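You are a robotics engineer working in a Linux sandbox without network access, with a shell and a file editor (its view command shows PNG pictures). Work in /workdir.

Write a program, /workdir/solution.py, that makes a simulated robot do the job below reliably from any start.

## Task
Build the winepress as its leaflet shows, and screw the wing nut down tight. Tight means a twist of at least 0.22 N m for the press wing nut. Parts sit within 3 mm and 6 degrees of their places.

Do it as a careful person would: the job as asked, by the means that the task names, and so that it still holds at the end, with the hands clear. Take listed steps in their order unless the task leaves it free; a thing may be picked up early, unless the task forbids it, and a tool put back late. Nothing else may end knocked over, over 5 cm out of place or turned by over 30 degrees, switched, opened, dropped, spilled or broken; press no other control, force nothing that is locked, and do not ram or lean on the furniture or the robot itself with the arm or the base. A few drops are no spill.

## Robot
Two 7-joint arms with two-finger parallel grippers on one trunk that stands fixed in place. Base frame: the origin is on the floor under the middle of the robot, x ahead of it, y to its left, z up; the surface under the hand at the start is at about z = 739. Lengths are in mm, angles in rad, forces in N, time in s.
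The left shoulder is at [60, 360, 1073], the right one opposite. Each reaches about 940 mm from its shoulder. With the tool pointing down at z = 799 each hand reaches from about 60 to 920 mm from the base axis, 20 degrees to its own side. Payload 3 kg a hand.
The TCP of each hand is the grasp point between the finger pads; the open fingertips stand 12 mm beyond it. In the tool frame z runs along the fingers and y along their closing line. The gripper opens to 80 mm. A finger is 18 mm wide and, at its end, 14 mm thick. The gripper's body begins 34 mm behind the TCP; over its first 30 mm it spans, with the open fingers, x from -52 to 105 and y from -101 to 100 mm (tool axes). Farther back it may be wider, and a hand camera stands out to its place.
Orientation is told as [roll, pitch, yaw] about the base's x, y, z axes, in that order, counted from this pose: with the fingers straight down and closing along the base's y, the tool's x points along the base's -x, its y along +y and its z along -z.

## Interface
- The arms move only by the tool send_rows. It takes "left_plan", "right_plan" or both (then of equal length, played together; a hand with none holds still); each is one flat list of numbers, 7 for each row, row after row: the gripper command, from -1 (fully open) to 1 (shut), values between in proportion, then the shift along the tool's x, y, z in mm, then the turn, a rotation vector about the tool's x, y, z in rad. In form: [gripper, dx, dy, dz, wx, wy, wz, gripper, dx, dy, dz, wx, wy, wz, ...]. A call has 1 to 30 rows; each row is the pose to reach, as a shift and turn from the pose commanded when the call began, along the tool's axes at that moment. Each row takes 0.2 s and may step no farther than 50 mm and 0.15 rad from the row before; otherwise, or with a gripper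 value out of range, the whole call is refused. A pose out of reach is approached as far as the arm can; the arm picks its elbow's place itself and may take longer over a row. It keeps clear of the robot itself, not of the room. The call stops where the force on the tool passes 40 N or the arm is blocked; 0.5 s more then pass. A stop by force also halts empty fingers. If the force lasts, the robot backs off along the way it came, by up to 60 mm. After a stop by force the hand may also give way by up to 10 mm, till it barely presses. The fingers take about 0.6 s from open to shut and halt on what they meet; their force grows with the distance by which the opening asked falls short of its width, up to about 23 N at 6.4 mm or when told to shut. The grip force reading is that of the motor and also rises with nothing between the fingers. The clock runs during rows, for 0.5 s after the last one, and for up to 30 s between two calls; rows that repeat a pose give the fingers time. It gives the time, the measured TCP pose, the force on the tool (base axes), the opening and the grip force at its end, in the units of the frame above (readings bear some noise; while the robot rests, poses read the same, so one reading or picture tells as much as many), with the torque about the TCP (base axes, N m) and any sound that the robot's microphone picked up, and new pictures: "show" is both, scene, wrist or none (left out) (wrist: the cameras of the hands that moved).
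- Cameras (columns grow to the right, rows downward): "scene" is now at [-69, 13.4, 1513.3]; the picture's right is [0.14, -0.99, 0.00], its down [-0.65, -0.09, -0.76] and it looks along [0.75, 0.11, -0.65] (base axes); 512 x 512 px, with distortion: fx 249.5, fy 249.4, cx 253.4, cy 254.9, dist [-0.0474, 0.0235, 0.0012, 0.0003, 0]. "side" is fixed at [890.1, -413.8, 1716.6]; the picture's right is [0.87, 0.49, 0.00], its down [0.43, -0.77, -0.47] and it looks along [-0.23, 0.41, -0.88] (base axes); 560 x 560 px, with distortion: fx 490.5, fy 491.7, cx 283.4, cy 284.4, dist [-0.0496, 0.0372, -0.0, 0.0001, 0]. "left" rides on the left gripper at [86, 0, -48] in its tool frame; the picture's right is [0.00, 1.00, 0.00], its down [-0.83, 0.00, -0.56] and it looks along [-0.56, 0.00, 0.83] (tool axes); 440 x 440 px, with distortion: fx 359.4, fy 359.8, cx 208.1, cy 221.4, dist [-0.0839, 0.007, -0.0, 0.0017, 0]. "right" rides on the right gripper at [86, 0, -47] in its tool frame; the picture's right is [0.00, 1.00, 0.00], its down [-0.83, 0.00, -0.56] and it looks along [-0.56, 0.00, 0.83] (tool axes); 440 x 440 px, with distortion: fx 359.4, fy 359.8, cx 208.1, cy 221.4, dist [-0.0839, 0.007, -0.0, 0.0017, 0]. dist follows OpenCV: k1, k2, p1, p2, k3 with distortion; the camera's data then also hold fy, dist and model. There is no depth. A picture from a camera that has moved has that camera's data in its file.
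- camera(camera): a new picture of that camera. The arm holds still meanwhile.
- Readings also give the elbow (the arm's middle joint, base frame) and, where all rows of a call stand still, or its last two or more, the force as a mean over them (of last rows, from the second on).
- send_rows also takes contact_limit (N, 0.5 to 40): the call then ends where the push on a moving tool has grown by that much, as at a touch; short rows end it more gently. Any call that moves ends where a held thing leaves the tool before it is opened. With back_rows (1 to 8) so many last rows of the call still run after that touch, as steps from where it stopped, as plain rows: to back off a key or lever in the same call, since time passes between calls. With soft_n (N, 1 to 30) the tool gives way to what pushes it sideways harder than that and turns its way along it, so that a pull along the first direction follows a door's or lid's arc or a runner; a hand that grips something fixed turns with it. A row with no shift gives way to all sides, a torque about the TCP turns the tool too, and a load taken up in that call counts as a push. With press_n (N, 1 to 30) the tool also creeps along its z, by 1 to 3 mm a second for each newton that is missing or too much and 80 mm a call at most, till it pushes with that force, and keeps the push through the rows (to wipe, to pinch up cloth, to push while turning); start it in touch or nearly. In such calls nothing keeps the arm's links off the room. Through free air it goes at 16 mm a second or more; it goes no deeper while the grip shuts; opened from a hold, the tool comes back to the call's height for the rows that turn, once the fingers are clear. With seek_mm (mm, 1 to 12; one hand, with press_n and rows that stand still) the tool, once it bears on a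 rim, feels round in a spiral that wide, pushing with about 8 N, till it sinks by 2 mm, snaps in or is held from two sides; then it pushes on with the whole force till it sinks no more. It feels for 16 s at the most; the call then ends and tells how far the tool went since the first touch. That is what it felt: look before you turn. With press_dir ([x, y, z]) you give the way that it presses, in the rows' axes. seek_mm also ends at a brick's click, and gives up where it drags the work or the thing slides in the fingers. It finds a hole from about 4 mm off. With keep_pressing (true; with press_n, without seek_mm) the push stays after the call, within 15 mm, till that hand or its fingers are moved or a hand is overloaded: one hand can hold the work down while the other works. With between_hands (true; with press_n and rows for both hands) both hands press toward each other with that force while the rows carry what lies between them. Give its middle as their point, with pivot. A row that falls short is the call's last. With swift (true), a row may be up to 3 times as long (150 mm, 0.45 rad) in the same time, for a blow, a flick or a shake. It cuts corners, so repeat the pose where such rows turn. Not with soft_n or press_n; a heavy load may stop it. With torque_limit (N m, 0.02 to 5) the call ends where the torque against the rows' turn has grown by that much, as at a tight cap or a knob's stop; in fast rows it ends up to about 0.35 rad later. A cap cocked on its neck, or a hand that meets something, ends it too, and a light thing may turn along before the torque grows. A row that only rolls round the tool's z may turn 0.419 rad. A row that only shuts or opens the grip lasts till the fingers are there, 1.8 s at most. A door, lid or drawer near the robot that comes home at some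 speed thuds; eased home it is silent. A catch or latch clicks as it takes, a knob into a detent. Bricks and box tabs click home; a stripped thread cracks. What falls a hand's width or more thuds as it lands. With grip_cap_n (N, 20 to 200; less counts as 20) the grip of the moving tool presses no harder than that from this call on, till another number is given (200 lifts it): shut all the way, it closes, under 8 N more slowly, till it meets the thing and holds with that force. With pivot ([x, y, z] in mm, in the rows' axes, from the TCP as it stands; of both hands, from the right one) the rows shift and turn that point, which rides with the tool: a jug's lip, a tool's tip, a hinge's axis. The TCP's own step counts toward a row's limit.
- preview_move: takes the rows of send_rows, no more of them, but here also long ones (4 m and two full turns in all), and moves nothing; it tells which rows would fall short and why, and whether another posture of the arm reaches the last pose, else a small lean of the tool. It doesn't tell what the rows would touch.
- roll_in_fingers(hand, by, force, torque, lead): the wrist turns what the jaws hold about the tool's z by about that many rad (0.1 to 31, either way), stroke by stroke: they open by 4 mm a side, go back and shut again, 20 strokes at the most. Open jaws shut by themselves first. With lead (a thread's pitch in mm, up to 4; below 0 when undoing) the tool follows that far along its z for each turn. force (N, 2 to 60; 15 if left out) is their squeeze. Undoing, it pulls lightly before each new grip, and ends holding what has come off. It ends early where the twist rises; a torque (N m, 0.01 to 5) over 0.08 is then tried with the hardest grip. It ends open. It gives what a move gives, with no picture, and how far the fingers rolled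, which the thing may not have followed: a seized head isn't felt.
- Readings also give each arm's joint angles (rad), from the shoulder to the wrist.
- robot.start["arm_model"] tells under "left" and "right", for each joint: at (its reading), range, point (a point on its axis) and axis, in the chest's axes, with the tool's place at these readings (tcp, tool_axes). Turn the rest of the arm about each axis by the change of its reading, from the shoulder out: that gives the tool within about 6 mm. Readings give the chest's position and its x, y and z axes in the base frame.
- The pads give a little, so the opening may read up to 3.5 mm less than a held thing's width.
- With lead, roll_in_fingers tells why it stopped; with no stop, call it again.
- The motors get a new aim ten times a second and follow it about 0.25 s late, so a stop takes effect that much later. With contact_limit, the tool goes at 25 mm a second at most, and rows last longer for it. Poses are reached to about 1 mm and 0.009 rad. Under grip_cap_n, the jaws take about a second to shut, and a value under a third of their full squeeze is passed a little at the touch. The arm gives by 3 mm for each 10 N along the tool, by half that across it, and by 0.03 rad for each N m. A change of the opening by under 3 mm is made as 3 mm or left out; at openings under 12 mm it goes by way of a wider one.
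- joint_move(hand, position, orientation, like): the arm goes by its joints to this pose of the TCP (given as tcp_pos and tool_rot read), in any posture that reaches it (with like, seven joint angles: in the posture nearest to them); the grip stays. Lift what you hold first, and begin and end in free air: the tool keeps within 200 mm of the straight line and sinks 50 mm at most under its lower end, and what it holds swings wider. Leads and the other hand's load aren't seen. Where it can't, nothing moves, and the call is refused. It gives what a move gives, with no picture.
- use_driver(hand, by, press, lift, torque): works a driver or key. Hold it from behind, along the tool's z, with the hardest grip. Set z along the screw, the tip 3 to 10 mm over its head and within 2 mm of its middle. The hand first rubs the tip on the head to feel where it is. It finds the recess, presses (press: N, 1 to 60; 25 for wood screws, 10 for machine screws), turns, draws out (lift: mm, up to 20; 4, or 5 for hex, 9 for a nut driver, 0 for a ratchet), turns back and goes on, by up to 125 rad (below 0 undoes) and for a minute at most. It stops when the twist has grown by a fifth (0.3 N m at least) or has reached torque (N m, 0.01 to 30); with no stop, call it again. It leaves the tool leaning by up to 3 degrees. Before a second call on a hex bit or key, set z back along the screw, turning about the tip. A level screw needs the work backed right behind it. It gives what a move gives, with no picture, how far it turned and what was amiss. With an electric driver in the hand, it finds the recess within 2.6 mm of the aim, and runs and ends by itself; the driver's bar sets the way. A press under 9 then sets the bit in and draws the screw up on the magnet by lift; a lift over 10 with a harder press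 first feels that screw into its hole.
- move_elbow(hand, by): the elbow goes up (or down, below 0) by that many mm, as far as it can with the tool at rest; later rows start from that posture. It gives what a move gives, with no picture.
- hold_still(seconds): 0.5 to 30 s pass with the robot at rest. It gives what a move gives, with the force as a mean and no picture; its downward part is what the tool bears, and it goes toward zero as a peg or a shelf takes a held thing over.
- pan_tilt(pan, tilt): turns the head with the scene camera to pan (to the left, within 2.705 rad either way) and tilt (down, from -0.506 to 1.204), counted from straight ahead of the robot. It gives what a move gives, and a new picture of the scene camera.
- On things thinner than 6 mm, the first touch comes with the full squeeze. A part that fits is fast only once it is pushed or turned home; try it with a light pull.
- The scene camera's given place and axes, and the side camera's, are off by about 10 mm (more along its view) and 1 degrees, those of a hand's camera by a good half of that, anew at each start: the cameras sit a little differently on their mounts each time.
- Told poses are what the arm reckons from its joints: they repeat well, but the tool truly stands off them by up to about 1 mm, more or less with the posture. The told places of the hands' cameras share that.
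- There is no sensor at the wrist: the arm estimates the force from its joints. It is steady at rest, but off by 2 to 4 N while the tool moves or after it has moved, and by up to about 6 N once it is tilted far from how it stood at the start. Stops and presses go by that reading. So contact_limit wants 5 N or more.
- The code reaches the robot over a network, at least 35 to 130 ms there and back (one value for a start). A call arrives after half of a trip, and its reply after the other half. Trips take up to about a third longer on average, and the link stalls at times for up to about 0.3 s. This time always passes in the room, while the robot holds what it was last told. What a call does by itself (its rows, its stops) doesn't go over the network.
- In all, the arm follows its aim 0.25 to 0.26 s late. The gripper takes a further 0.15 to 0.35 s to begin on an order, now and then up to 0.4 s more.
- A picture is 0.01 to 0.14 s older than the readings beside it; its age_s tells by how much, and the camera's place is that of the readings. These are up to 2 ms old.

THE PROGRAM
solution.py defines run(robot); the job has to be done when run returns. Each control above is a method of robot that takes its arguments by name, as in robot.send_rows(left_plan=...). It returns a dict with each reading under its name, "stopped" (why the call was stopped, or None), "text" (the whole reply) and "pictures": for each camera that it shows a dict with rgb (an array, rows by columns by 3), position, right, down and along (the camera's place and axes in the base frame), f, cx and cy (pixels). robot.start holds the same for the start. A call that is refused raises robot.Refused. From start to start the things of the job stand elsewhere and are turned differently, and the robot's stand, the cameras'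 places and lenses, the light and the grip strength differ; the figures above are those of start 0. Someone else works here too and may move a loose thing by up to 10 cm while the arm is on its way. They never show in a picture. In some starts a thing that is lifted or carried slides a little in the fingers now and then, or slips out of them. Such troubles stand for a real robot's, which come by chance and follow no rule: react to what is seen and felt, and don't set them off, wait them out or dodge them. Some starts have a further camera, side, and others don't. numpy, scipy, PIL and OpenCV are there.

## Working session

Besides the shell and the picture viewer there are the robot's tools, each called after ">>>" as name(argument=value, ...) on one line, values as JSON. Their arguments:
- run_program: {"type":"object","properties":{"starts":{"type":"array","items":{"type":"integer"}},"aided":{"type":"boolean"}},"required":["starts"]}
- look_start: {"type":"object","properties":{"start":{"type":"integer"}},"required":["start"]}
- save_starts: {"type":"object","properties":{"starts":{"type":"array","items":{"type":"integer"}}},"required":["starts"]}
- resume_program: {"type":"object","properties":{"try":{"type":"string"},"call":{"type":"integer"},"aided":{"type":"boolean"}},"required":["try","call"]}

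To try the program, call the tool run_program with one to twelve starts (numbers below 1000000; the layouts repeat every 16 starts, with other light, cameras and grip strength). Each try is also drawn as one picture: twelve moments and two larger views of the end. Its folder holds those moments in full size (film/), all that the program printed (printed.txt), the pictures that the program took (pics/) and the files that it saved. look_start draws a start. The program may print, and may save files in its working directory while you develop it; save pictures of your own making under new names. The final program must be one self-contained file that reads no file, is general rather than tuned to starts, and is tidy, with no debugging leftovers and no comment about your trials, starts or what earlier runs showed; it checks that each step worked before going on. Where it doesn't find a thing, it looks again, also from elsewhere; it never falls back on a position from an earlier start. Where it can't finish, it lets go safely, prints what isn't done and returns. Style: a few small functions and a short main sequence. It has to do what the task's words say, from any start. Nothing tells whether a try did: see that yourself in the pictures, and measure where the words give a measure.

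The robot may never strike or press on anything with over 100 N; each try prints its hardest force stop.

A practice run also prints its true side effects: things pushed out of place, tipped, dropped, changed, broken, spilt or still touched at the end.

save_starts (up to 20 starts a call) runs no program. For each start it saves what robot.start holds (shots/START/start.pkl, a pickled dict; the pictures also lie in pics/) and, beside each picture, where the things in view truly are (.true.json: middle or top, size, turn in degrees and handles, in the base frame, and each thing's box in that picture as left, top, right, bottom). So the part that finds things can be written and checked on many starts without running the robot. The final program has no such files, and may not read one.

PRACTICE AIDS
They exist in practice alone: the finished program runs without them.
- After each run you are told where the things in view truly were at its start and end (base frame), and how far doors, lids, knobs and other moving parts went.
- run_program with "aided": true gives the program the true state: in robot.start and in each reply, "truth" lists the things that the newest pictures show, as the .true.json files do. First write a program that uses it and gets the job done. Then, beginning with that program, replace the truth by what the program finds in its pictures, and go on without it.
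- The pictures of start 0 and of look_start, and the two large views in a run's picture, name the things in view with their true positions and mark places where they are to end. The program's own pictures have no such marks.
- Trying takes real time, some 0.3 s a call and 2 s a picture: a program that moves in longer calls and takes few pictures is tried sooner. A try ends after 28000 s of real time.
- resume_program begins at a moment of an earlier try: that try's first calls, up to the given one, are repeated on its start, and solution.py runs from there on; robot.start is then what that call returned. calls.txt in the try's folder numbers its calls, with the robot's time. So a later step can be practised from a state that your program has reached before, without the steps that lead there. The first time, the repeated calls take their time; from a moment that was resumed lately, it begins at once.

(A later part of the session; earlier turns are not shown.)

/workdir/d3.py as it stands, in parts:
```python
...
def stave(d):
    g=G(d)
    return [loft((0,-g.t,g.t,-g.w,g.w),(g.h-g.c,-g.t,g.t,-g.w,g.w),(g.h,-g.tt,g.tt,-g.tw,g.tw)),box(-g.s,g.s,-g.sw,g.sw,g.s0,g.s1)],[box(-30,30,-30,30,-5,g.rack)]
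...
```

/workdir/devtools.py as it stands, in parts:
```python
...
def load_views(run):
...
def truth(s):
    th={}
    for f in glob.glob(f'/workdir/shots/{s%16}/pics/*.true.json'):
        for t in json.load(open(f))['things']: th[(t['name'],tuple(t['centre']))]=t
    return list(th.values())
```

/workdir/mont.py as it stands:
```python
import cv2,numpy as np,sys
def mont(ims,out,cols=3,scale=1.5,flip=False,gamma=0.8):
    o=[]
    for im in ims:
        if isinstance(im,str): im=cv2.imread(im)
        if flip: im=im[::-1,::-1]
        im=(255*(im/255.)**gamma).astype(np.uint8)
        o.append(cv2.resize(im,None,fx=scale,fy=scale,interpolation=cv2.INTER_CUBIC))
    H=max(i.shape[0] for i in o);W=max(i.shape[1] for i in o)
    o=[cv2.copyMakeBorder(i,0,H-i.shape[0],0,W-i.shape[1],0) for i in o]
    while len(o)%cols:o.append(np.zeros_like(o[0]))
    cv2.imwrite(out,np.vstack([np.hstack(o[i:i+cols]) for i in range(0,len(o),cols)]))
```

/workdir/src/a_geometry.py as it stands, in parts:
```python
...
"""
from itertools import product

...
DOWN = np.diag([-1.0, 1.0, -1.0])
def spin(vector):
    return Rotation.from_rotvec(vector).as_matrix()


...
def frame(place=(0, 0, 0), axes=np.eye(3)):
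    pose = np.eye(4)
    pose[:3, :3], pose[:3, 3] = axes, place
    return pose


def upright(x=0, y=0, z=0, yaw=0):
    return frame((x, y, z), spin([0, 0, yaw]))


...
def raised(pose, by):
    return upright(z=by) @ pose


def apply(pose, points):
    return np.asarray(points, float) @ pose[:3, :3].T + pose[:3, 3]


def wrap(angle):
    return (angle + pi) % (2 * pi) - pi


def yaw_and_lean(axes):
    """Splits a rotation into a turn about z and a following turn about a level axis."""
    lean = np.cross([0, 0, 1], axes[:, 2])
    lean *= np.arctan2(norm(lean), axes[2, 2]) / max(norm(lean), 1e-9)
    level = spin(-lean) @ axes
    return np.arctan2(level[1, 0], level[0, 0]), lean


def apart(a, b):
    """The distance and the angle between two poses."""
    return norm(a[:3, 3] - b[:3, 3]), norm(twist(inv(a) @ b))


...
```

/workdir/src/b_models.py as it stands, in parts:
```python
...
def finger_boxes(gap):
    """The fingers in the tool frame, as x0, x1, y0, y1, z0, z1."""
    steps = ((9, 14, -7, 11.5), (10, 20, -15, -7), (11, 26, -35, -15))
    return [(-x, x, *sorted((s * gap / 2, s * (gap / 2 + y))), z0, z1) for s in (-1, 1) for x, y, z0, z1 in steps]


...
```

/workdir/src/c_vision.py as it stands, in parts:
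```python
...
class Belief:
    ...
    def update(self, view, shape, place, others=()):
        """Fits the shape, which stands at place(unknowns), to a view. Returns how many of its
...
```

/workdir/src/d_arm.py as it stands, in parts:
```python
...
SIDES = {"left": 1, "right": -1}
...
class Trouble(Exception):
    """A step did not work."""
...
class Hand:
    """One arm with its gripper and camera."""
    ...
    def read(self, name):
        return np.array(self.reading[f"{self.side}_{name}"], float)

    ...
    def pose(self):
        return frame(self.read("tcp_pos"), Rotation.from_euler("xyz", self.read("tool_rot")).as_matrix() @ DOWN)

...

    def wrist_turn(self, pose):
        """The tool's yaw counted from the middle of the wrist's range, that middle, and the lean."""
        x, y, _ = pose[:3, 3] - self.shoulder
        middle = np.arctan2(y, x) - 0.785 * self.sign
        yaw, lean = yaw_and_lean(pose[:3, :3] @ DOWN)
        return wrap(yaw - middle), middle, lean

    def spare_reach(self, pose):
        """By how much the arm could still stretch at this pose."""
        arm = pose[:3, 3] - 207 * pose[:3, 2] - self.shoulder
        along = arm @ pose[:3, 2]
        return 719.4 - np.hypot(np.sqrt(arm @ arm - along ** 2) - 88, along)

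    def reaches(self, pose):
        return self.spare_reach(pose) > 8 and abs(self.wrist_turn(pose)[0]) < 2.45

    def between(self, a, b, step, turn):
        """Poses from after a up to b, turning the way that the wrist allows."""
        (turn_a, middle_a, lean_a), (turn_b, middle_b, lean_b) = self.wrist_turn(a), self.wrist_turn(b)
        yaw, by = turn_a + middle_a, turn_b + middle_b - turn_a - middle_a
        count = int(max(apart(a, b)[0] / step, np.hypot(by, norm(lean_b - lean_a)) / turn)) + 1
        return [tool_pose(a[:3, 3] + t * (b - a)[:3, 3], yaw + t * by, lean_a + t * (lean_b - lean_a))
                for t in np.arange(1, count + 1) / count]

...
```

View /workdir/v/a.png

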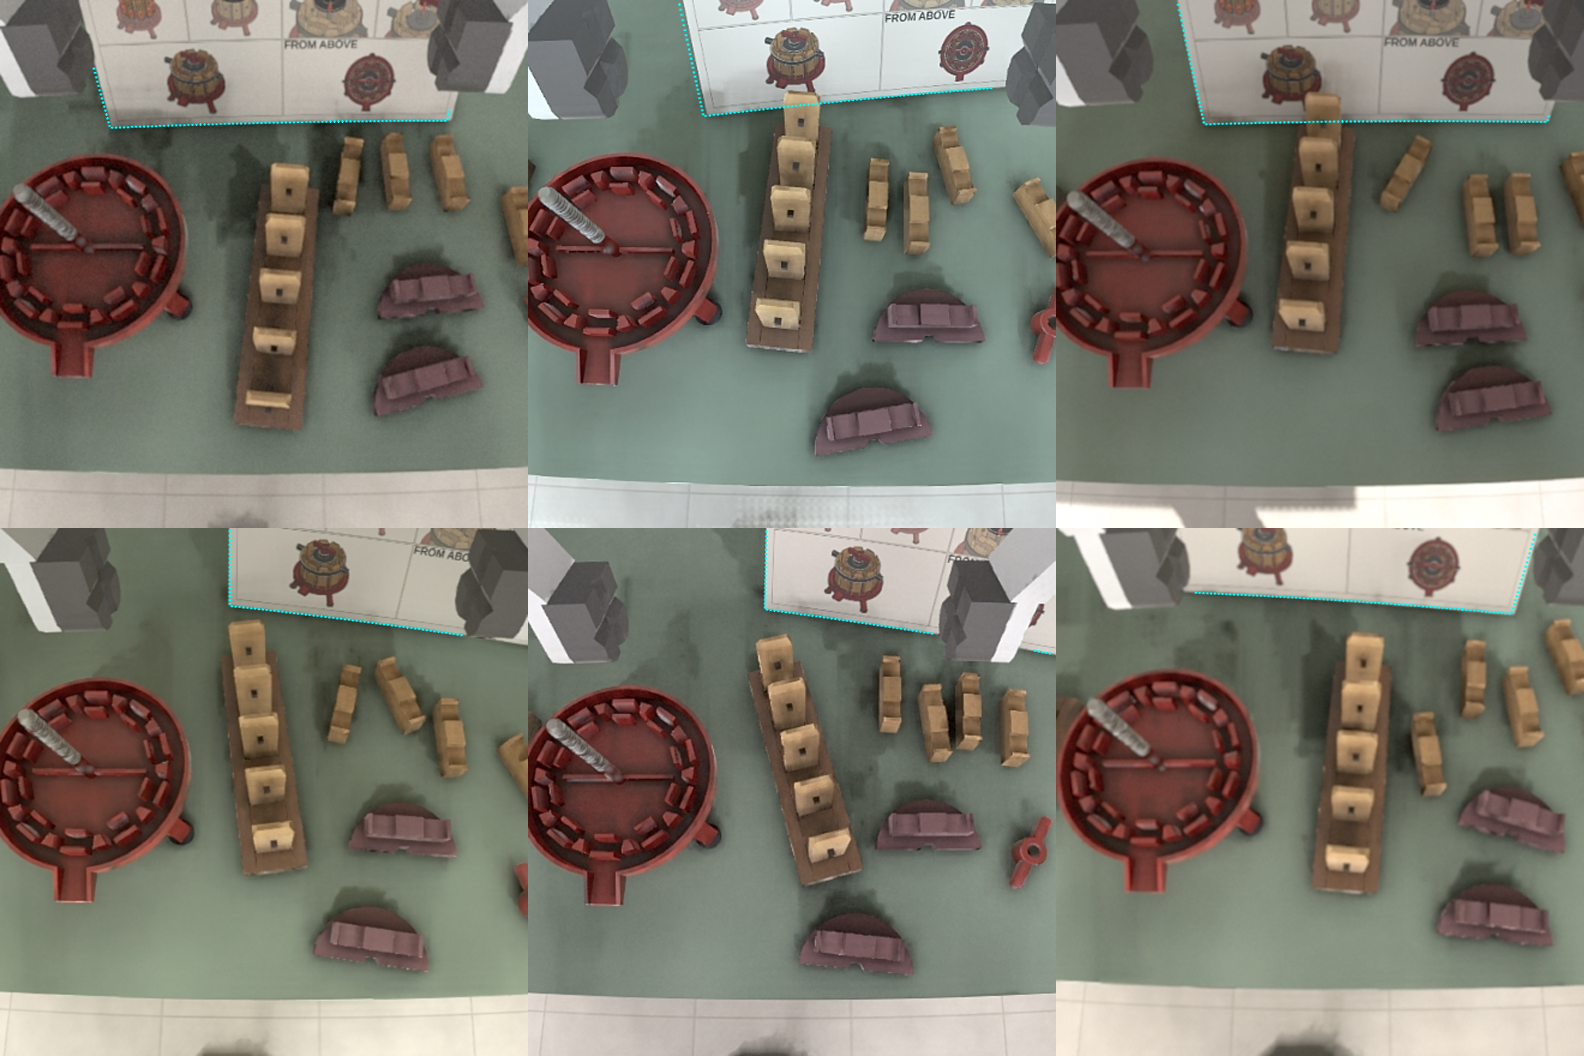

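```bash
cd /workdir; cat > src/e_plan.py <<'E'
# --------------------------------------------------------------------------------------- planning

LOOK_HEIGHT = 55.0


class Grip(NamedTuple):
    """A way to hold a part: the tool's pose in the part's frame and the width between the pads."""
    pose: np.ndarray
    width: float
    play: float
    cost: float


def pinches(centre, yaw, width, tilts, offset=0.0, play=14.0, cost=0.0):
    """Grips from both sides that close across the yaw, with the fingertips down to the centre's
    height. Offset and tilt both go away from the camera's side."""
    return [Grip(upright(*centre, yaw + side) @ frame((offset, 0, 11.5 * np.cos(tilt) + 9 * abs(np.sin(tilt))),
                                                       spin([0, tilt, 0]) @ DOWN),
                 width, play, cost + abs(tilt) - 0.2 * tilt) for side in (0, pi) for tilt in tilts]


class Kind(NamedTuple):
    """A sort of part. It looks the same after each of its turns. It comes in over its seat at hover,
    begins to engage entry mm above the seat, and is let go slide mm above it."""
    name: str
    shape: Shape
    grips: list
    turns: tuple = (0, pi)
    hover: tuple = (0, 0, 16)
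    entry: float = 5.0
    slide: float = 0.0


ROUND = tuple(np.arange(12) * pi / 6)
BOARDS = Kind("board", BOARD, pinches((0, 25.65, 18), 0, 20.1, (0.3, 0.4, 0.55), 26)
              + pinches((0, 25.65, 18), 0, 20.1, (0, 0.3, -0.3), cost=0.5), (0,), (0, 7, 26), 16)
BLOCKS = Kind("block", BLOCK, pinches((0, 0, 8), 0, 20.2, (0.3, 0.4, 0.55), 26)
              + pinches((0, 0, 8), 0, 20.2, (0, 0.3, -0.3), cost=0.5)
              + [grip for x in (-39.9, 39.9) for grip in pinches((x, 0, 26), pi / 2, 5, (0, 0.2, -0.2, 0.35, -0.35), play=8, cost=3)])
STAVES = Kind("stave", STAVE, pinches((0, 0, 80), pi / 2, 10, (0, 0.15, -0.15, 0.3, -0.3))
              + pinches((0, 0, 70), 0, 34, (0, 0.2, -0.2, 0.35, -0.35, 0.5, -0.5), cost=0.6),
              hover=(0, 0, 25), entry=16, slide=5)
HOOPS = Kind("hoop", HOOP, pinches((0, 0, 3), 0, 11.2, (0, 0.15), -93) + pinches((0, 0, 3), 0, 11.2, (0.3, 0.45), 95),
             hover=(0, 0, 62), entry=32)
PLATES = Kind("plate", PLATE, pinches((0, 0, 8), 0, 35, (0, 0.15, -0.15, 0.3, -0.3, 0.45, -0.45)), ROUND,
              (0, 0, 48), 38)
NUTS = Kind("wing nut", NUT, pinches((0, 0, 3.5), 0, 30, (0, 0.2, -0.2, 0.4, -0.4)), hover=(0, 0, 28), entry=18)


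class Thing:
    """Something on the table; a part has a kind."""

    def __init__(self, shape, pose, kind=None):
        self.shape, self.pose, self.kind = shape, pose, kind


class Move(NamedTuple):
    hand: Hand
    part: Thing
    grip: Grip
    goal: np.ndarray


def gripper_boxes(gap):
    return np.array(finger_boxes(gap) + [np.add(b, (-2, 2) * 3) for b in BODY_BOXES])


def load_box(shape, held):
    """The box round a held part, in the tool frame."""
    corners = apply(held, np.vstack(shape.corners))
    return np.array([corners.min(0), corners.max(0)]).T.ravel()


class Room:
    """The things that a hand has to keep clear of."""

    def __init__(self, things):
        self.cloud = np.vstack([apply(thing.pose, thing.shape.cloud) for thing in things]).astype(np.float32)

    def clearance(self, pose, boxes):
        """How near the boxes, which ride on the pose, come to anything, up to 25 mm."""
        middles, halves = (boxes[:, 1::2] + boxes[:, ::2]) / 2, (boxes[:, 1::2] - boxes[:, ::2]) / 2
        lowest = (apply(pose, middles)[:, 2] - halves @ abs(pose[2, :3])).min()
        near = apply(inv(pose), self.cloud[self.cloud[:, 2] > lowest - 25])
        near = near[((near > boxes[:, ::2].min(0) - 25) & (near < boxes[:, 1::2].max(0) + 25)).all(1)]
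        gaps = [np.square(np.maximum(abs(near - middle) - half, 0)).sum(1).min(initial=625)
                for middle, half in zip(middles, halves)]
        return min(np.sqrt(min(gaps)), lowest - TABLE)

    def hazard(self, hand, pose, gap):
        """The cost of going straight down to a pose with the fingers so wide; infinite if it can't be."""
        if not (hand.reaches(pose) and hand.reaches(raised(pose, LOOK_HEIGHT))):
            return np.inf
        least = 25.0
        for height in (0, 12, 25, 45, 70, 100):
            least = min(least, self.clearance(raised(pose, height), gripper_boxes(gap)))
            if least < 0.5:
                return np.inf
        return 0.3 * max(0, 3 - least) + 0.02 * max(0, 30 - hand.spare_reach(raised(pose, LOOK_HEIGHT)))

    def route(self, hand, start, end, boxes):
        """The corners of the lowest free way up, across and down, or None."""
        for height in max(start[2, 3], end[2, 3]) + np.arange(0, 300, 12):
            up, over = raised(start, height - start[2, 3]), raised(end, height - end[2, 3])
            way = [up, *hand.between(up, over, 15, 0.12)]
            if min(map(hand.spare_reach, way)) < 3:
                return None
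            if all(self.clearance(pose, boxes) > 10 for pose in way[::-1]):
                return [up, over, end]
        return None


def release_gap(grip):
    return grip.width + 6


def best_move(bench, part, goals, lowered=0.0, limit=3.0):
    """The cheapest way for a hand to take the part to one of the goals, or None."""
    room, turns = bench.room(part), [upright(yaw=turn) for turn in part.kind.turns]
    grips = part.kind.grips
    if len(turns) > 2:
        grips = [grip._replace(pose=turn @ grip.pose) for grip in grips for turn in turns[:len(turns) // 2]]
    options = [(grip.cost + bench.bias(hand, goal), index, hand, goal @ turn)
               for index, grip in enumerate(grips) for hand in bench.hands for goal in goals for turn in turns]
    best, picks = None, {}
    for cost, index, hand, goal in sorted(options, key=lambda option: option[0]):
        if cost >= limit:
            break
        grip = grips[index]
        pick, put = part.pose @ grip.pose, raised(goal, lowered) @ grip.pose
        if (index, hand) not in picks:
            picks[index, hand] = room.hazard(hand, pick, grip.width + grip.play)
        cost += picks[index, hand] + 0.05 * apart(pick, put)[1]
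        if cost < limit:
            cost += room.hazard(hand, put, release_gap(grip))
        boxes = np.vstack([gripper_boxes(grip.width), load_box(part.shape, inv(grip.pose))])
        if cost < limit and room.route(hand, pick, put, boxes):
            best, limit = Move(hand, part, grip, goal), cost
    return best


def free_spots(bench, part):
    """Places where the part could wait: empty slots for a stave, else free table, the nearest first."""
    if part.kind is STAVES:
        spots = [rack.pose @ slot for rack in bench.things if rack.shape is RACK for slot in SLOTS]
        staves = np.array([stave.pose[:3, 3] for stave in bench.parts(STAVES)])
        return [spot for spot in spots if norm(staves - spot[:3, 3], axis=1).min() > 20]
    room, yaw = bench.room(part), yaw_and_lean(part.pose[:3, :3])[0]
    spots = [upright(x, y, TABLE, yaw) for x in range(580, 860, 35) for y in range(-340, 520, 35)]
    bounds = part.shape.bounds.T.reshape(1, 6) + [-10, 10, -10, 10, 26, 100]
    spots.sort(key=lambda spot: apart(spot, part.pose)[0])
    return (spot for spot in spots if room.clearance(spot, bounds) > 0 and room.clearance(raised(spot, 0), bounds) > 0
            and norm(room.cloud[:, :2] - spot[:2, 3], axis=1).min() > norm(part.shape.bounds[1, :2]) + 15)


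def plan(bench, parts, seats):
    """The next move: a part straight to a seat, else to a spot from which that can be done."""
    parts = sorted(parts, key=lambda part: -min(norm(part.pose[:2, 3] - h.shoulder[:2]) for h in bench.hands))
    for part in parts:
        move = best_move(bench, part, seats, part.kind.slide)
        if move:
            return move
    for part in parts:
        here = part.pose
        for spot in free_spots(bench, part):
            part.pose = spot
            onward = best_move(bench, part, seats, part.kind.slide, limit=2.0)
            part.pose = here
            move = onward and best_move(bench, part, [spot], limit=6.0)
            if move:
                return move
    raise Trouble(f"no way was found to take the {parts[0].kind.name} to its place")


E
sed -i 's/^from itertools import product$/from itertools import product\nfrom typing import NamedTuple/' src/a_geometry.py
cat > src/f_job.py <<'E'
# ---------------------------------------------------------------------------------------- the job

# The leaflet's steps: which parts go to which seats, in the frame of the press.
STEPS = [
    (BOARDS, [upright(0.5 * side, 0, FLOOR, -side * pi / 2) for side in (1, -1)]),
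    (BLOCKS, [upright(0, 26.1 * side, FLOOR + 29) for side in (1, -1)]),
    (BLOCKS, [upright(26.1 * side, 0, FLOOR + 54, pi / 2) for side in (1, -1)]),
    (STAVES, [upright(yaw=k * pi / 5) @ upright(SOCKET_RADIUS, 0, FLOOR) for k in range(10)]),
    (HOOPS, [upright(0, 0, FLOOR + 66, pi / 2)]),
    (PLATES, [upright(0, 0, FLOOR + 84)]),
]
NUT_SEAT = upright(0, 0, FLOOR + 104.5)


class Bench:
    """The two hands and all that is known to be on the table."""

    def __init__(self, robot):
        self.hands = [Hand(robot, side) for side in SIDES]
        self.things = []
        self.press = None

    def parts(self, kind):
        return [thing for thing in self.things if thing.kind is kind]

    def room(self, *without):
        return Room([thing for thing in self.things if thing not in without])

    def shapes(self, *without):
        return [(thing.shape, thing.pose) for thing in self.things if thing not in without]

    def other(self, hand):
        return next(other for other in self.hands if other is not hand)

    def bias(self, hand, goal):
        """Leaves the goals that the other hand reaches best to that hand."""
        return max(0, 0.004 * (900 - norm(goal[:2, 3] - self.other(hand).shoulder[:2])))


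E
cat > t4.py <<'E'
from t1 import *
# offline planning on all layouts, from the truth plus guessed extras
def world(s,rng):
    st=pickle.load(open(f'shots/{s}/start.pkl','rb'))
    class R: start=st
    b=Bench(R); b.press=Thing(PRESS,upright(720,100,TABLE)); b.things=[b.press]; tr=truth(s)
    sv=sorted([t for t in tr if 'stave' in t['name']],key=lambda t:(t['centre'][1]>100,t['centre'][0]))
    for t in (sv[2],sv[7]):
        T=upright(*t['centre'][:2],TABLE,np.radians(t['yaw'])); b.things+=[Thing(RACK,T)]+[Thing(STAVE,T@q,STAVES) for q in SLOTS]
    for t in tr:
        T=upright(*t['centre'][:2],TABLE,np.radians(t['yaw']))
        if 'hoop' in t['name']: b.things.append(Thing(HOOP,T,HOOPS))
        if 'board' in t['name']: b.things.append(Thing(BOARD,T@upright(0,-29.5),BOARDS))
        if 'block' in t['name']: b.things.append(Thing(BLOCK,T,BLOCKS))
    b.things+=[Thing(BLOCK,upright(rng.uniform(750,870),-350,TABLE,rng.uniform(-.3,.3)),BLOCKS),Thing(PLATE,upright(rng.uniform(880,940),rng.uniform(400,450),TABLE),PLATES),Thing(NUT,upright(630,-360,TABLE),NUTS)]
    far=max(apply(t.pose,t.shape.cloud)[:,0].max() for t in b.things if t.pose[1,3]<0)
    b.things.append(Thing(LEAFLET,upright(max(900,far+15),-120,TABLE)))
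    return b
if __name__=='__main__':
  for s in map(int,sys.argv[1:]):
    b=world(s,np.random.default_rng(s)); done=[]; out=[]; t0=time.time()
    try:
      for kind,seats in STEPS:
        seats=[b.press.pose@q for q in seats]
        while seats:
            t=time.time(); m=plan(b,[p for p in b.parts(kind) if p not in done],seats)
            k=[i for i,q in enumerate(seats) if norm(q[:3,3]-m.goal[:3,3])<.1]
            tilt=np.arcsin(m.grip.pose[2,0]); ang=np.degrees(np.arctan2(m.goal[1,3]-100,m.goal[0,3]-720))
            out.append(f"{kind.name[:2]}{m.hand.side[0].upper()}{m.grip.width:.0f}/{tilt:.2f}"+(f"@{ang:.0f}" if kind is STAVES else '')+('' if k else f' RELAY{m.goal[:2,3].round()}'))
            m.part.pose=m.goal
            if k: seats.pop(k[0]); done.append(m.part)
    except Trouble as e: out.append('FAIL '+str(e))
    print(s,' '.join(out),round(time.time()-t0),flush=True)
E
export OMP_NUM_THREADS=1 OPENBLAS_NUM_THREADS=1; (timeout 550 python t4.py 0 1 2 3 4 5 6 7 > o1.txt 2>&1 &  timeout 550 python t4.py 8 9 10 11 12 13 14 15 > o2.txt 2>&1; wait); cat o1.txt o2.txt
```

```text
0 boL20/0.00 RELAY[580. 325.] boL20/0.30 FAIL no way was found to take the board to its place 1
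1 FAIL no way was found to take the board to its place 0
2 FAIL no way was found to take the board to its place 0
3 FAIL no way was found to take the board to its place 0
4 FAIL no way was found to take the board to its place 0
5 boL20/0.30 FAIL no way was found to take the board to its place 0
6 FAIL no way was found to take the board to its place 0
7 FAIL no way was found to take the board to its place 0
8 boL20/0.30 FAIL no way was found to take the board to its place 0
9 FAIL no way was found to take the board to its place 0
10 FAIL no way was found to take the board to its place 0
11 FAIL no way was found to take the board to its place 1
12 FAIL no way was found to take the board to its place 0
13 FAIL no way was found to take the board to its place 1
14 FAIL no way was found to take the board to its place 0
15 FAIL no way was found to take the board to its place 0
```

```bash
cd /workdir; python - <<'E'
s=open('src/d_arm.py').read()
a=s.index('    def wrist_turn'); b=s.index('    def spare_reach')
s=s[:a]+'''    def wrist_turn(self, pose):
        """The last joint's angle at this pose, counted from the middle of its range."""
        arm = pose[:3, 3] - 207 * pose[:3, 2] - self.shoulder
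        x, y, _ = (arm - [0, 0, 0.55 * norm(arm[:2])]) @ pose[:3, :3]
        return wrap(0.785 * self.sign - np.arctan2(y, -x))

    def heading(self, pose):
        """The tool's lean, and its yaw with as many whole turns as the wrist needs for it."""
        yaw, lean = yaw_and_lean(pose[:3, :3] @ DOWN)
        x, y, _ = pose[:3, 3] - self.shoulder
        rough = np.arctan2(y, x) - 0.785 * self.sign + self.wrist_turn(pose)
        return rough + wrap(yaw - rough), lean

'''+s[b:]
s=s.replace("abs(self.wrist_turn(pose)[0]) < 2.45","abs(self.wrist_turn(pose)) < 2.92")
s=s.replace('''        (turn_a, middle_a, lean_a), (turn_b, middle_b, lean_b) = self.wrist_turn(a), self.wrist_turn(b)
        yaw, by = turn_a + middle_a, turn_b + middle_b - turn_a - middle_a
''','''        (yaw, lean_a), (yaw_b, lean_b) = self.heading(a), self.heading(b)
        by = yaw_b - yaw
''')
open('src/d_arm.py','w').write(s)
s=open('src/e_plan.py').read()
s=s.replace('''        return 0.3 * max(0, 3 - least) + 0.02 * max(0, 30 - hand.spare_reach(raised(pose, LOOK_HEIGHT)))''','''        stretch = 30 - hand.spare_reach(raised(pose, LOOK_HEIGHT))
        return 0.3 * max(0, 3 - least) + 0.02 * max(0, stretch) + 2 * max(0, abs(hand.wrist_turn(pose)) - 2.7)''')
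open('src/e_plan.py','w').write(s)
E
cat > t5.py <<'E'
from devtools import *
H,V=load_views('runs/007_start20')
for v in V:
    st,calls,_=pickle.load(open('runs/007_start20/rec.pkl','rb')); h=v.hand
    q=calls[v.call-1][2][h.side+'_joint angles']; print(h.side,round(h.wrist_turn(v.tool),2),round(q[6]+.785,2),np.round(q,2),np.round(h.heading(v.tool)[0],2))
for tag,c,p,r in pickle.load(open('runs/003_start0/log.pkl','rb'))[::3]:
    if c in H: h=H[c]; h.reading.update(r); print(c,round(h.wrist_turn(h.pose),2),round(r[c+'_joint angles'][6]+.785,2),np.round(r[c+'_joint angles'],2))
E
python t5.py
```

```text
Traceback (most recent call last):
  File "/workdir/t5.py", line 5, in <module>
    q=calls[v.call-1][2][h.side+'_joint angles']; print(h.side,round(h.wrist_turn(v.tool),2),round(q[6]+.785,2),np.round(q,2),np.round(h.heading(v.tool)[0],2))
      ~~~~~~~~~~~~~~~~~~^^^^^^^^^^^^^^^^^^^^^^^^
KeyError: 'left_joint angles'
```

```bash
cd /workdir; sed -i 's/calls\[v.call-1\]/calls[v.call-2]/' t5.py; python t5.py; python -c "
import pickle
st,c,_=pickle.load(open('runs/007_start20/rec.pkl','rb'))
print([ (n,list(r.keys())) for n,k,r in c if n=='camera'][0]); print(c[0][2]['text'])"
```

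```text
left 0.68 0.67 [-0.05  0.44 -0.07  1.29 -0.    1.7  -0.12] -0.0
left 1.08 1.1 [0.25 0.57 0.08 1.1  0.05 1.76 0.32] 0.0
left 0.78 0.81 [ 0.26  0.3   0.13  1.68 -0.04  1.25  0.03] -0.38
left 2.25 2.28 [ 0.6   0.48 -0.05  1.73 -0.28  0.9   1.5 ] 0.78
left 0.79 0.83 [ 0.22  0.36  0.17  1.8  -0.07  0.98  0.04] -0.37
left -0.68 -0.6 [-0.14  0.5   0.39  1.74  0.08  0.87 -1.38] -1.53
left 0.79 0.84 [ 0.26  0.22  0.11  2.27 -0.08  0.3   0.06] -0.38
right -0.87 0.86 [ 0.13  0.32 -0.05  1.47  0.04  1.64  0.08] 0.0
right -1.18 1.21 [0.35 0.55 0.08 1.13 0.08 1.73 0.42] 0.0
right -0.78 0.83 [ 0.5   0.68  0.17  1.1  -0.1   1.47  0.04] 0.61
right 0.66 -0.49 [ 0.18  0.84  0.41  1.2  -0.07  1.08 -1.28] 1.76
right -0.79 0.84 [ 0.51  0.68  0.14  1.28 -0.1   1.18  0.05] 0.61
right -2.23 2.17 [ 0.85  0.8  -0.13  1.19 -0.17  1.09  1.38] -0.54
right -0.79 0.91 [ 0.44  0.46  0.18  1.9  -0.17  0.44  0.12] 0.61
left 1.33 1.34 [ 0.37  0.84  0.04  1.19 -0.38  0.56  0.56]
left 1.46 1.73 [ 0.39  0.23  0.04  2.27 -0.57  0.32  0.95]
left -0.8 -0.64 [-0.32  0.57  0.55  1.72  0.02  0.87 -1.43]
left -1.84 -1.57 [-0.12  0.57  0.6   1.67 -0.62  0.79 -2.35]
left -0.35 -0.2 [ 0.12  0.55  0.33  1.86 -0.26  0.74 -0.98]
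left 1.55 1.39 [ 1.15  0.39 -0.75  2.17 -0.1   0.14  0.61]
left 0.38 -0.98 [ 1.    0.62 -1.    2.36  2.09  0.43 -1.76]
left 0.35 0.02 [ 0.41  1.26 -0.9   1.04  1.07  1.06 -0.77]
right -0.88 0.35 [-0.07  0.47  0.22  2.45  0.53 -0.3  -0.44]
right 1.1 -1.39 [-0.34  0.34  0.38  2.37  0.78  0.54 -2.18]
right -0.67 0.62 [ 0.27  1.36 -0.31  0.46  0.34  1.15 -0.16]
right -2.06 1.88 [ 1.2   0.66 -0.5   1.53  0.04  0.89  1.1 ]
right 0.8 -0.55 [ 2.06 -0.72 -1.44  2.25  0.27  0.48 -1.33]
('camera', ['stopped', 'text', 'taken', 'pictures'])
t: 2.2
left_tcp_pos: [682.5, 429.9, 1118.3]
left_tool_rot: [-0.004, 0.299, -0.004]
left_force: [-1.7, 0.4, 0.6]
left_torque: [0.08, -0.12, -0.01]
left_finger_gap: 79.9
left_grip_force: 0.0
left_joint angles: [-0.052, 0.445, -0.066, 1.29, -0.003, 1.703, -0.119]
left_elbow: [270.0, 377.1, 1323.0]
right_tcp_pos: [521.7, -168.7, 1122.4]
right_tool_rot: [0.0, 0.0, 0.0]
right_force: [-0.1, -0.5, -0.6]
right_torque: [0.07, -0.11, 0.09]
right_finger_gap: 79.9
right_grip_force: 0.1
right_joint angles: [0.29, -0.18, 0.098, 2.138, 0.019, 1.182, 0.379]
right_elbow: [81.0, -345.0, 1399.0]
left joints allow a turn about the tool's z of: [3.665, -2.269]
chest position: [0.1, 0.1, 1072.9]
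chest axes: [[1.0, 0.0, 0.0], [0.0, 1.0, -0.0001], [0.0, 0.0001, 1.0]]
head pan, tilt: [0.14, 0.648]
```

```bash
cd /workdir; cat > plan16.sh <<'E'
export OMP_NUM_THREADS=1 OPENBLAS_NUM_THREADS=1; (timeout 560 python t4.py 0 1 2 3 4 5 6 7 > o1.txt 2>&1 &  timeout 560 python t4.py 8 9 10 11 12 13 14 15 > o2.txt 2>&1; wait); cat o1.txt o2.txt
E
sh plan16.sh
```

```text
0 boR20/0.30 boR20/0.30 blR20/0.30 blR20/0.30 blR20/0.30 blR5/0.00 RELAY[ 755. -235.] blR20/0.30 stL34/0.35@72 stR10/0.30@-72 stL10/0.00@0 stR10/-0.30@-36 stL10/-0.15@36 stL10/-0.15@108 stL10/0.00@180 stL10/-0.15@144 stL10/0.15@-108 stL10/0.15@-144 hoL11/0.00 plL35/0.30 2
1 boR20/0.30 boR20/0.30 RELAY[ 580. -200.] boR20/0.30 blR20/0.30 blR20/0.30 blR20/0.40 blR5/0.00 RELAY[ 790. -200.] blR20/0.30 stR34/0.35@-72 stR34/0.50@-144 stR10/-0.30@-36 stL10/0.00@0 stL10/0.30@72 stL10/0.15@36 stL10/-0.15@108 stL10/0.15@144 stL10/0.00@180 stL10/0.15@-108 hoL11/0.00 plL35/0.30 3
2 boR20/0.30 boL20/0.30 blR20/0.30 blR20/0.30 blR20/0.40 blR5/0.00 RELAY[ 825. -235.] blR20/0.30 stR10/0.30@-72 stR10/-0.30@-36 stL10/0.15@0 stL10/0.15@36 stL10/0.15@72 stL10/0.15@108 stL10/0.00@180 stL10/0.15@144 stL10/0.15@-108 FAIL no way was found to take the stave to its place 5
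3 boR20/0.30 boR20/0.30 blR20/0.30 blR20/0.30 blR5/-0.20 RELAY[ 825. -305.] blR20/0.40 blR20/0.00 RELAY[ 790. -235.] blR20/0.30 stL10/0.00@0 stR10/0.30@-72 stL10/0.15@36 stR10/-0.30@-36 stL10/0.15@72 stL10/-0.15@108 stL10/0.00@180 stL10/0.15@144 stL10/0.15@-108 stL10/0.15@-144 hoL11/0.00 FAIL no way was found to take the plate to its place 25
4 boR20/0.30 boR20/0.30 blR20/0.30 blR20/0.30 blR20/0.40 blR20/0.00 RELAY[ 825. -235.] blR20/0.30 stR10/0.15@-72 stL10/0.30@0 stL10/0.15@36 stL10/-0.15@72 stL10/0.15@-36 stL10/0.15@108 stL10/0.00@180 stL10/0.15@144 stL10/0.15@-108 stL10/0.15@-144 hoL11/0.00 FAIL no way was found to take the plate to its place 28
5 boL20/0.30 boR20/0.30 RELAY[ 580. -200.] boR20/0.30 blR20/0.30 blR20/0.30 blR5/0.00 RELAY[ 790. -270.] blR20/0.40 blR20/0.30 stR34/0.35@-72 stR10/-0.30@-36 stL10/0.00@0 stR10/0.15@-108 stL10/0.15@36 stL10/0.15@72 stL10/0.30@108 stL10/0.15@144 stL10/0.00@180 stL10/0.15@-144 hoL11/0.00 plL35/0.45 3
6 boL20/0.30 boR20/0.30 blR20/0.30 blR20/0.30 blR20/0.40 blR5/-0.35 RELAY[ 755. -165.] blR20/0.30 stR34/0.35@-72 stR10/-0.30@-36 stL10/0.30@0 stL10/0.15@36 stL10/0.15@72 stL10/0.15@108 stL10/0.15@144 stL10/0.00@180 stL10/0.15@-108 stL10/0.15@-144 hoL11/0.00 plL35/0.45 2
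7 boR20/0.30 boL20/0.30 blR20/0.30 blR20/0.30 blR20/0.40 blR5/0.00 RELAY[ 825. -235.] blR20/0.30 stR34/0.35@-72 stL34/0.20@72 stR10/-0.30@-36 stL10/0.00@0 stL10/0.30@108 stL10/0.15@36 stL10/0.00@180 stL10/0.15@144 stL10/0.15@-108 stL10/0.15@-144 hoL11/0.00 FAIL no way was found to take the plate to its place 29
8 boR20/0.30 boL20/0.30 blR20/0.30 blR5/0.00 RELAY[ 685. -235.] blL20/0.55 blR5/0.00 RELAY[ 825. -305.] blR20/0.40 blR20/0.30 stR34/0.35@-72 stR10/-0.30@-36 stR10/0.15@-108 stL10/0.00@0 stL10/-0.15@36 stL10/0.15@72 stL10/-0.15@108 stL10/0.15@144 stL10/0.00@180 stL10/0.15@-144 hoL11/0.00 plL35/0.45 2
9 boR20/0.30 boL20/0.30 blR20/0.30 blR20/0.30 blR20/0.40 blR5/0.00 RELAY[ 755. -235.] blR20/0.30 stR10/0.30@-72 stR10/-0.30@-36 stL10/0.00@0 stL10/0.30@72 stL10/0.15@36 stL10/-0.15@108 stL10/0.15@144 stL10/0.00@180 stL10/0.15@-108 stL10/0.15@-144 hoL11/0.00 plL35/0.45 2
10 boR20/0.30 boR20/0.30 blR20/0.30 blR20/0.30 blR5/-0.20 RELAY[ 825. -305.] blR20/0.40 blR20/0.00 RELAY[ 790. -235.] blR20/0.30 stL34/0.20@72 stR10/0.30@-72 stR10/-0.30@-36 stL10/0.00@0 stL10/-0.15@36 stL10/0.15@108 stL10/0.00@180 stL10/0.15@144 stL10/0.15@-108 stL10/0.15@-144 hoL11/0.00 FAIL no way was found to take the plate to its place 25
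11 boR20/0.30 boR20/0.30 blR20/0.30 blR20/0.30 blR20/0.40 blR5/0.00 RELAY[ 825. -235.] blR20/0.30 stR34/0.35@-72 stR10/-0.30@-36 stR10/0.15@-108 stL10/0.00@0 stL10/0.15@72 stL10/0.15@36 stL10/0.15@108 stL10/0.00@180 stL10/0.15@144 stL10/0.15@-144 hoL11/0.00 plL35/0.45 2
12 boR20/0.30 boR20/0.30 blR20/0.30 blR20/0.30 blR20/0.30 blR5/-0.35 RELAY[ 790. -235.] blR20/0.30 stL10/0.00@0 stR10/0.15@-72 stL10/0.15@36 stR10/-0.30@-36 stL10/0.15@72 stL10/-0.15@108 stL10/0.00@180 stL10/0.15@144 stL10/0.15@-108 stL10/0.15@-144 hoL11/0.00 plL35/0.30 3
13 boR20/0.30 boR20/0.30 blR20/0.30 blR20/0.30 blR20/0.40 blR5/0.00 RELAY[ 825. -200.] blR20/0.30 stR34/0.35@-72 stR10/-0.30@-36 stL10/0.00@0 stL10/0.30@72 stL10/0.15@36 stL10/-0.15@108 stL10/0.00@180 stL10/0.15@144 stL10/0.15@-108 stL10/0.15@-144 hoL11/0.00 FAIL no way was found to take the plate to its place 29
14 boR20/0.30 boR20/0.30 RELAY[ 580. -235.] boR20/0.30 blR20/0.30 blR20/0.55 blR20/0.40 blR5/0.00 RELAY[ 790. -235.] blR20/0.30 stR10/0.15@-72 stL10/0.00@0 stL10/-0.15@36 stL10/0.15@72 stL10/0.15@-36 stL10/0.15@108 stL10/0.00@180 stL10/0.15@144 stL10/0.15@-108 stL10/0.15@-144 hoL11/0.00 FAIL no way was found to take the plate to its place 28
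15 boR20/0.30 boR20/0.30 RELAY[ 580. -235.] boL20/0.30 blR20/0.30 blR20/0.30 blR20/0.40 blR5/0.00 RELAY[ 755. -200.] blR20/0.30 stR10/0.15@-72 stL10/0.00@0 stL10/-0.15@36 stL10/0.15@72 stL10/0.15@-36 stL10/0.15@108 stL10/0.00@180 stL10/0.15@144 stL10/0.15@-108 stL10/0.15@-144 hoL11/0.00 plL35/0.45 2
```

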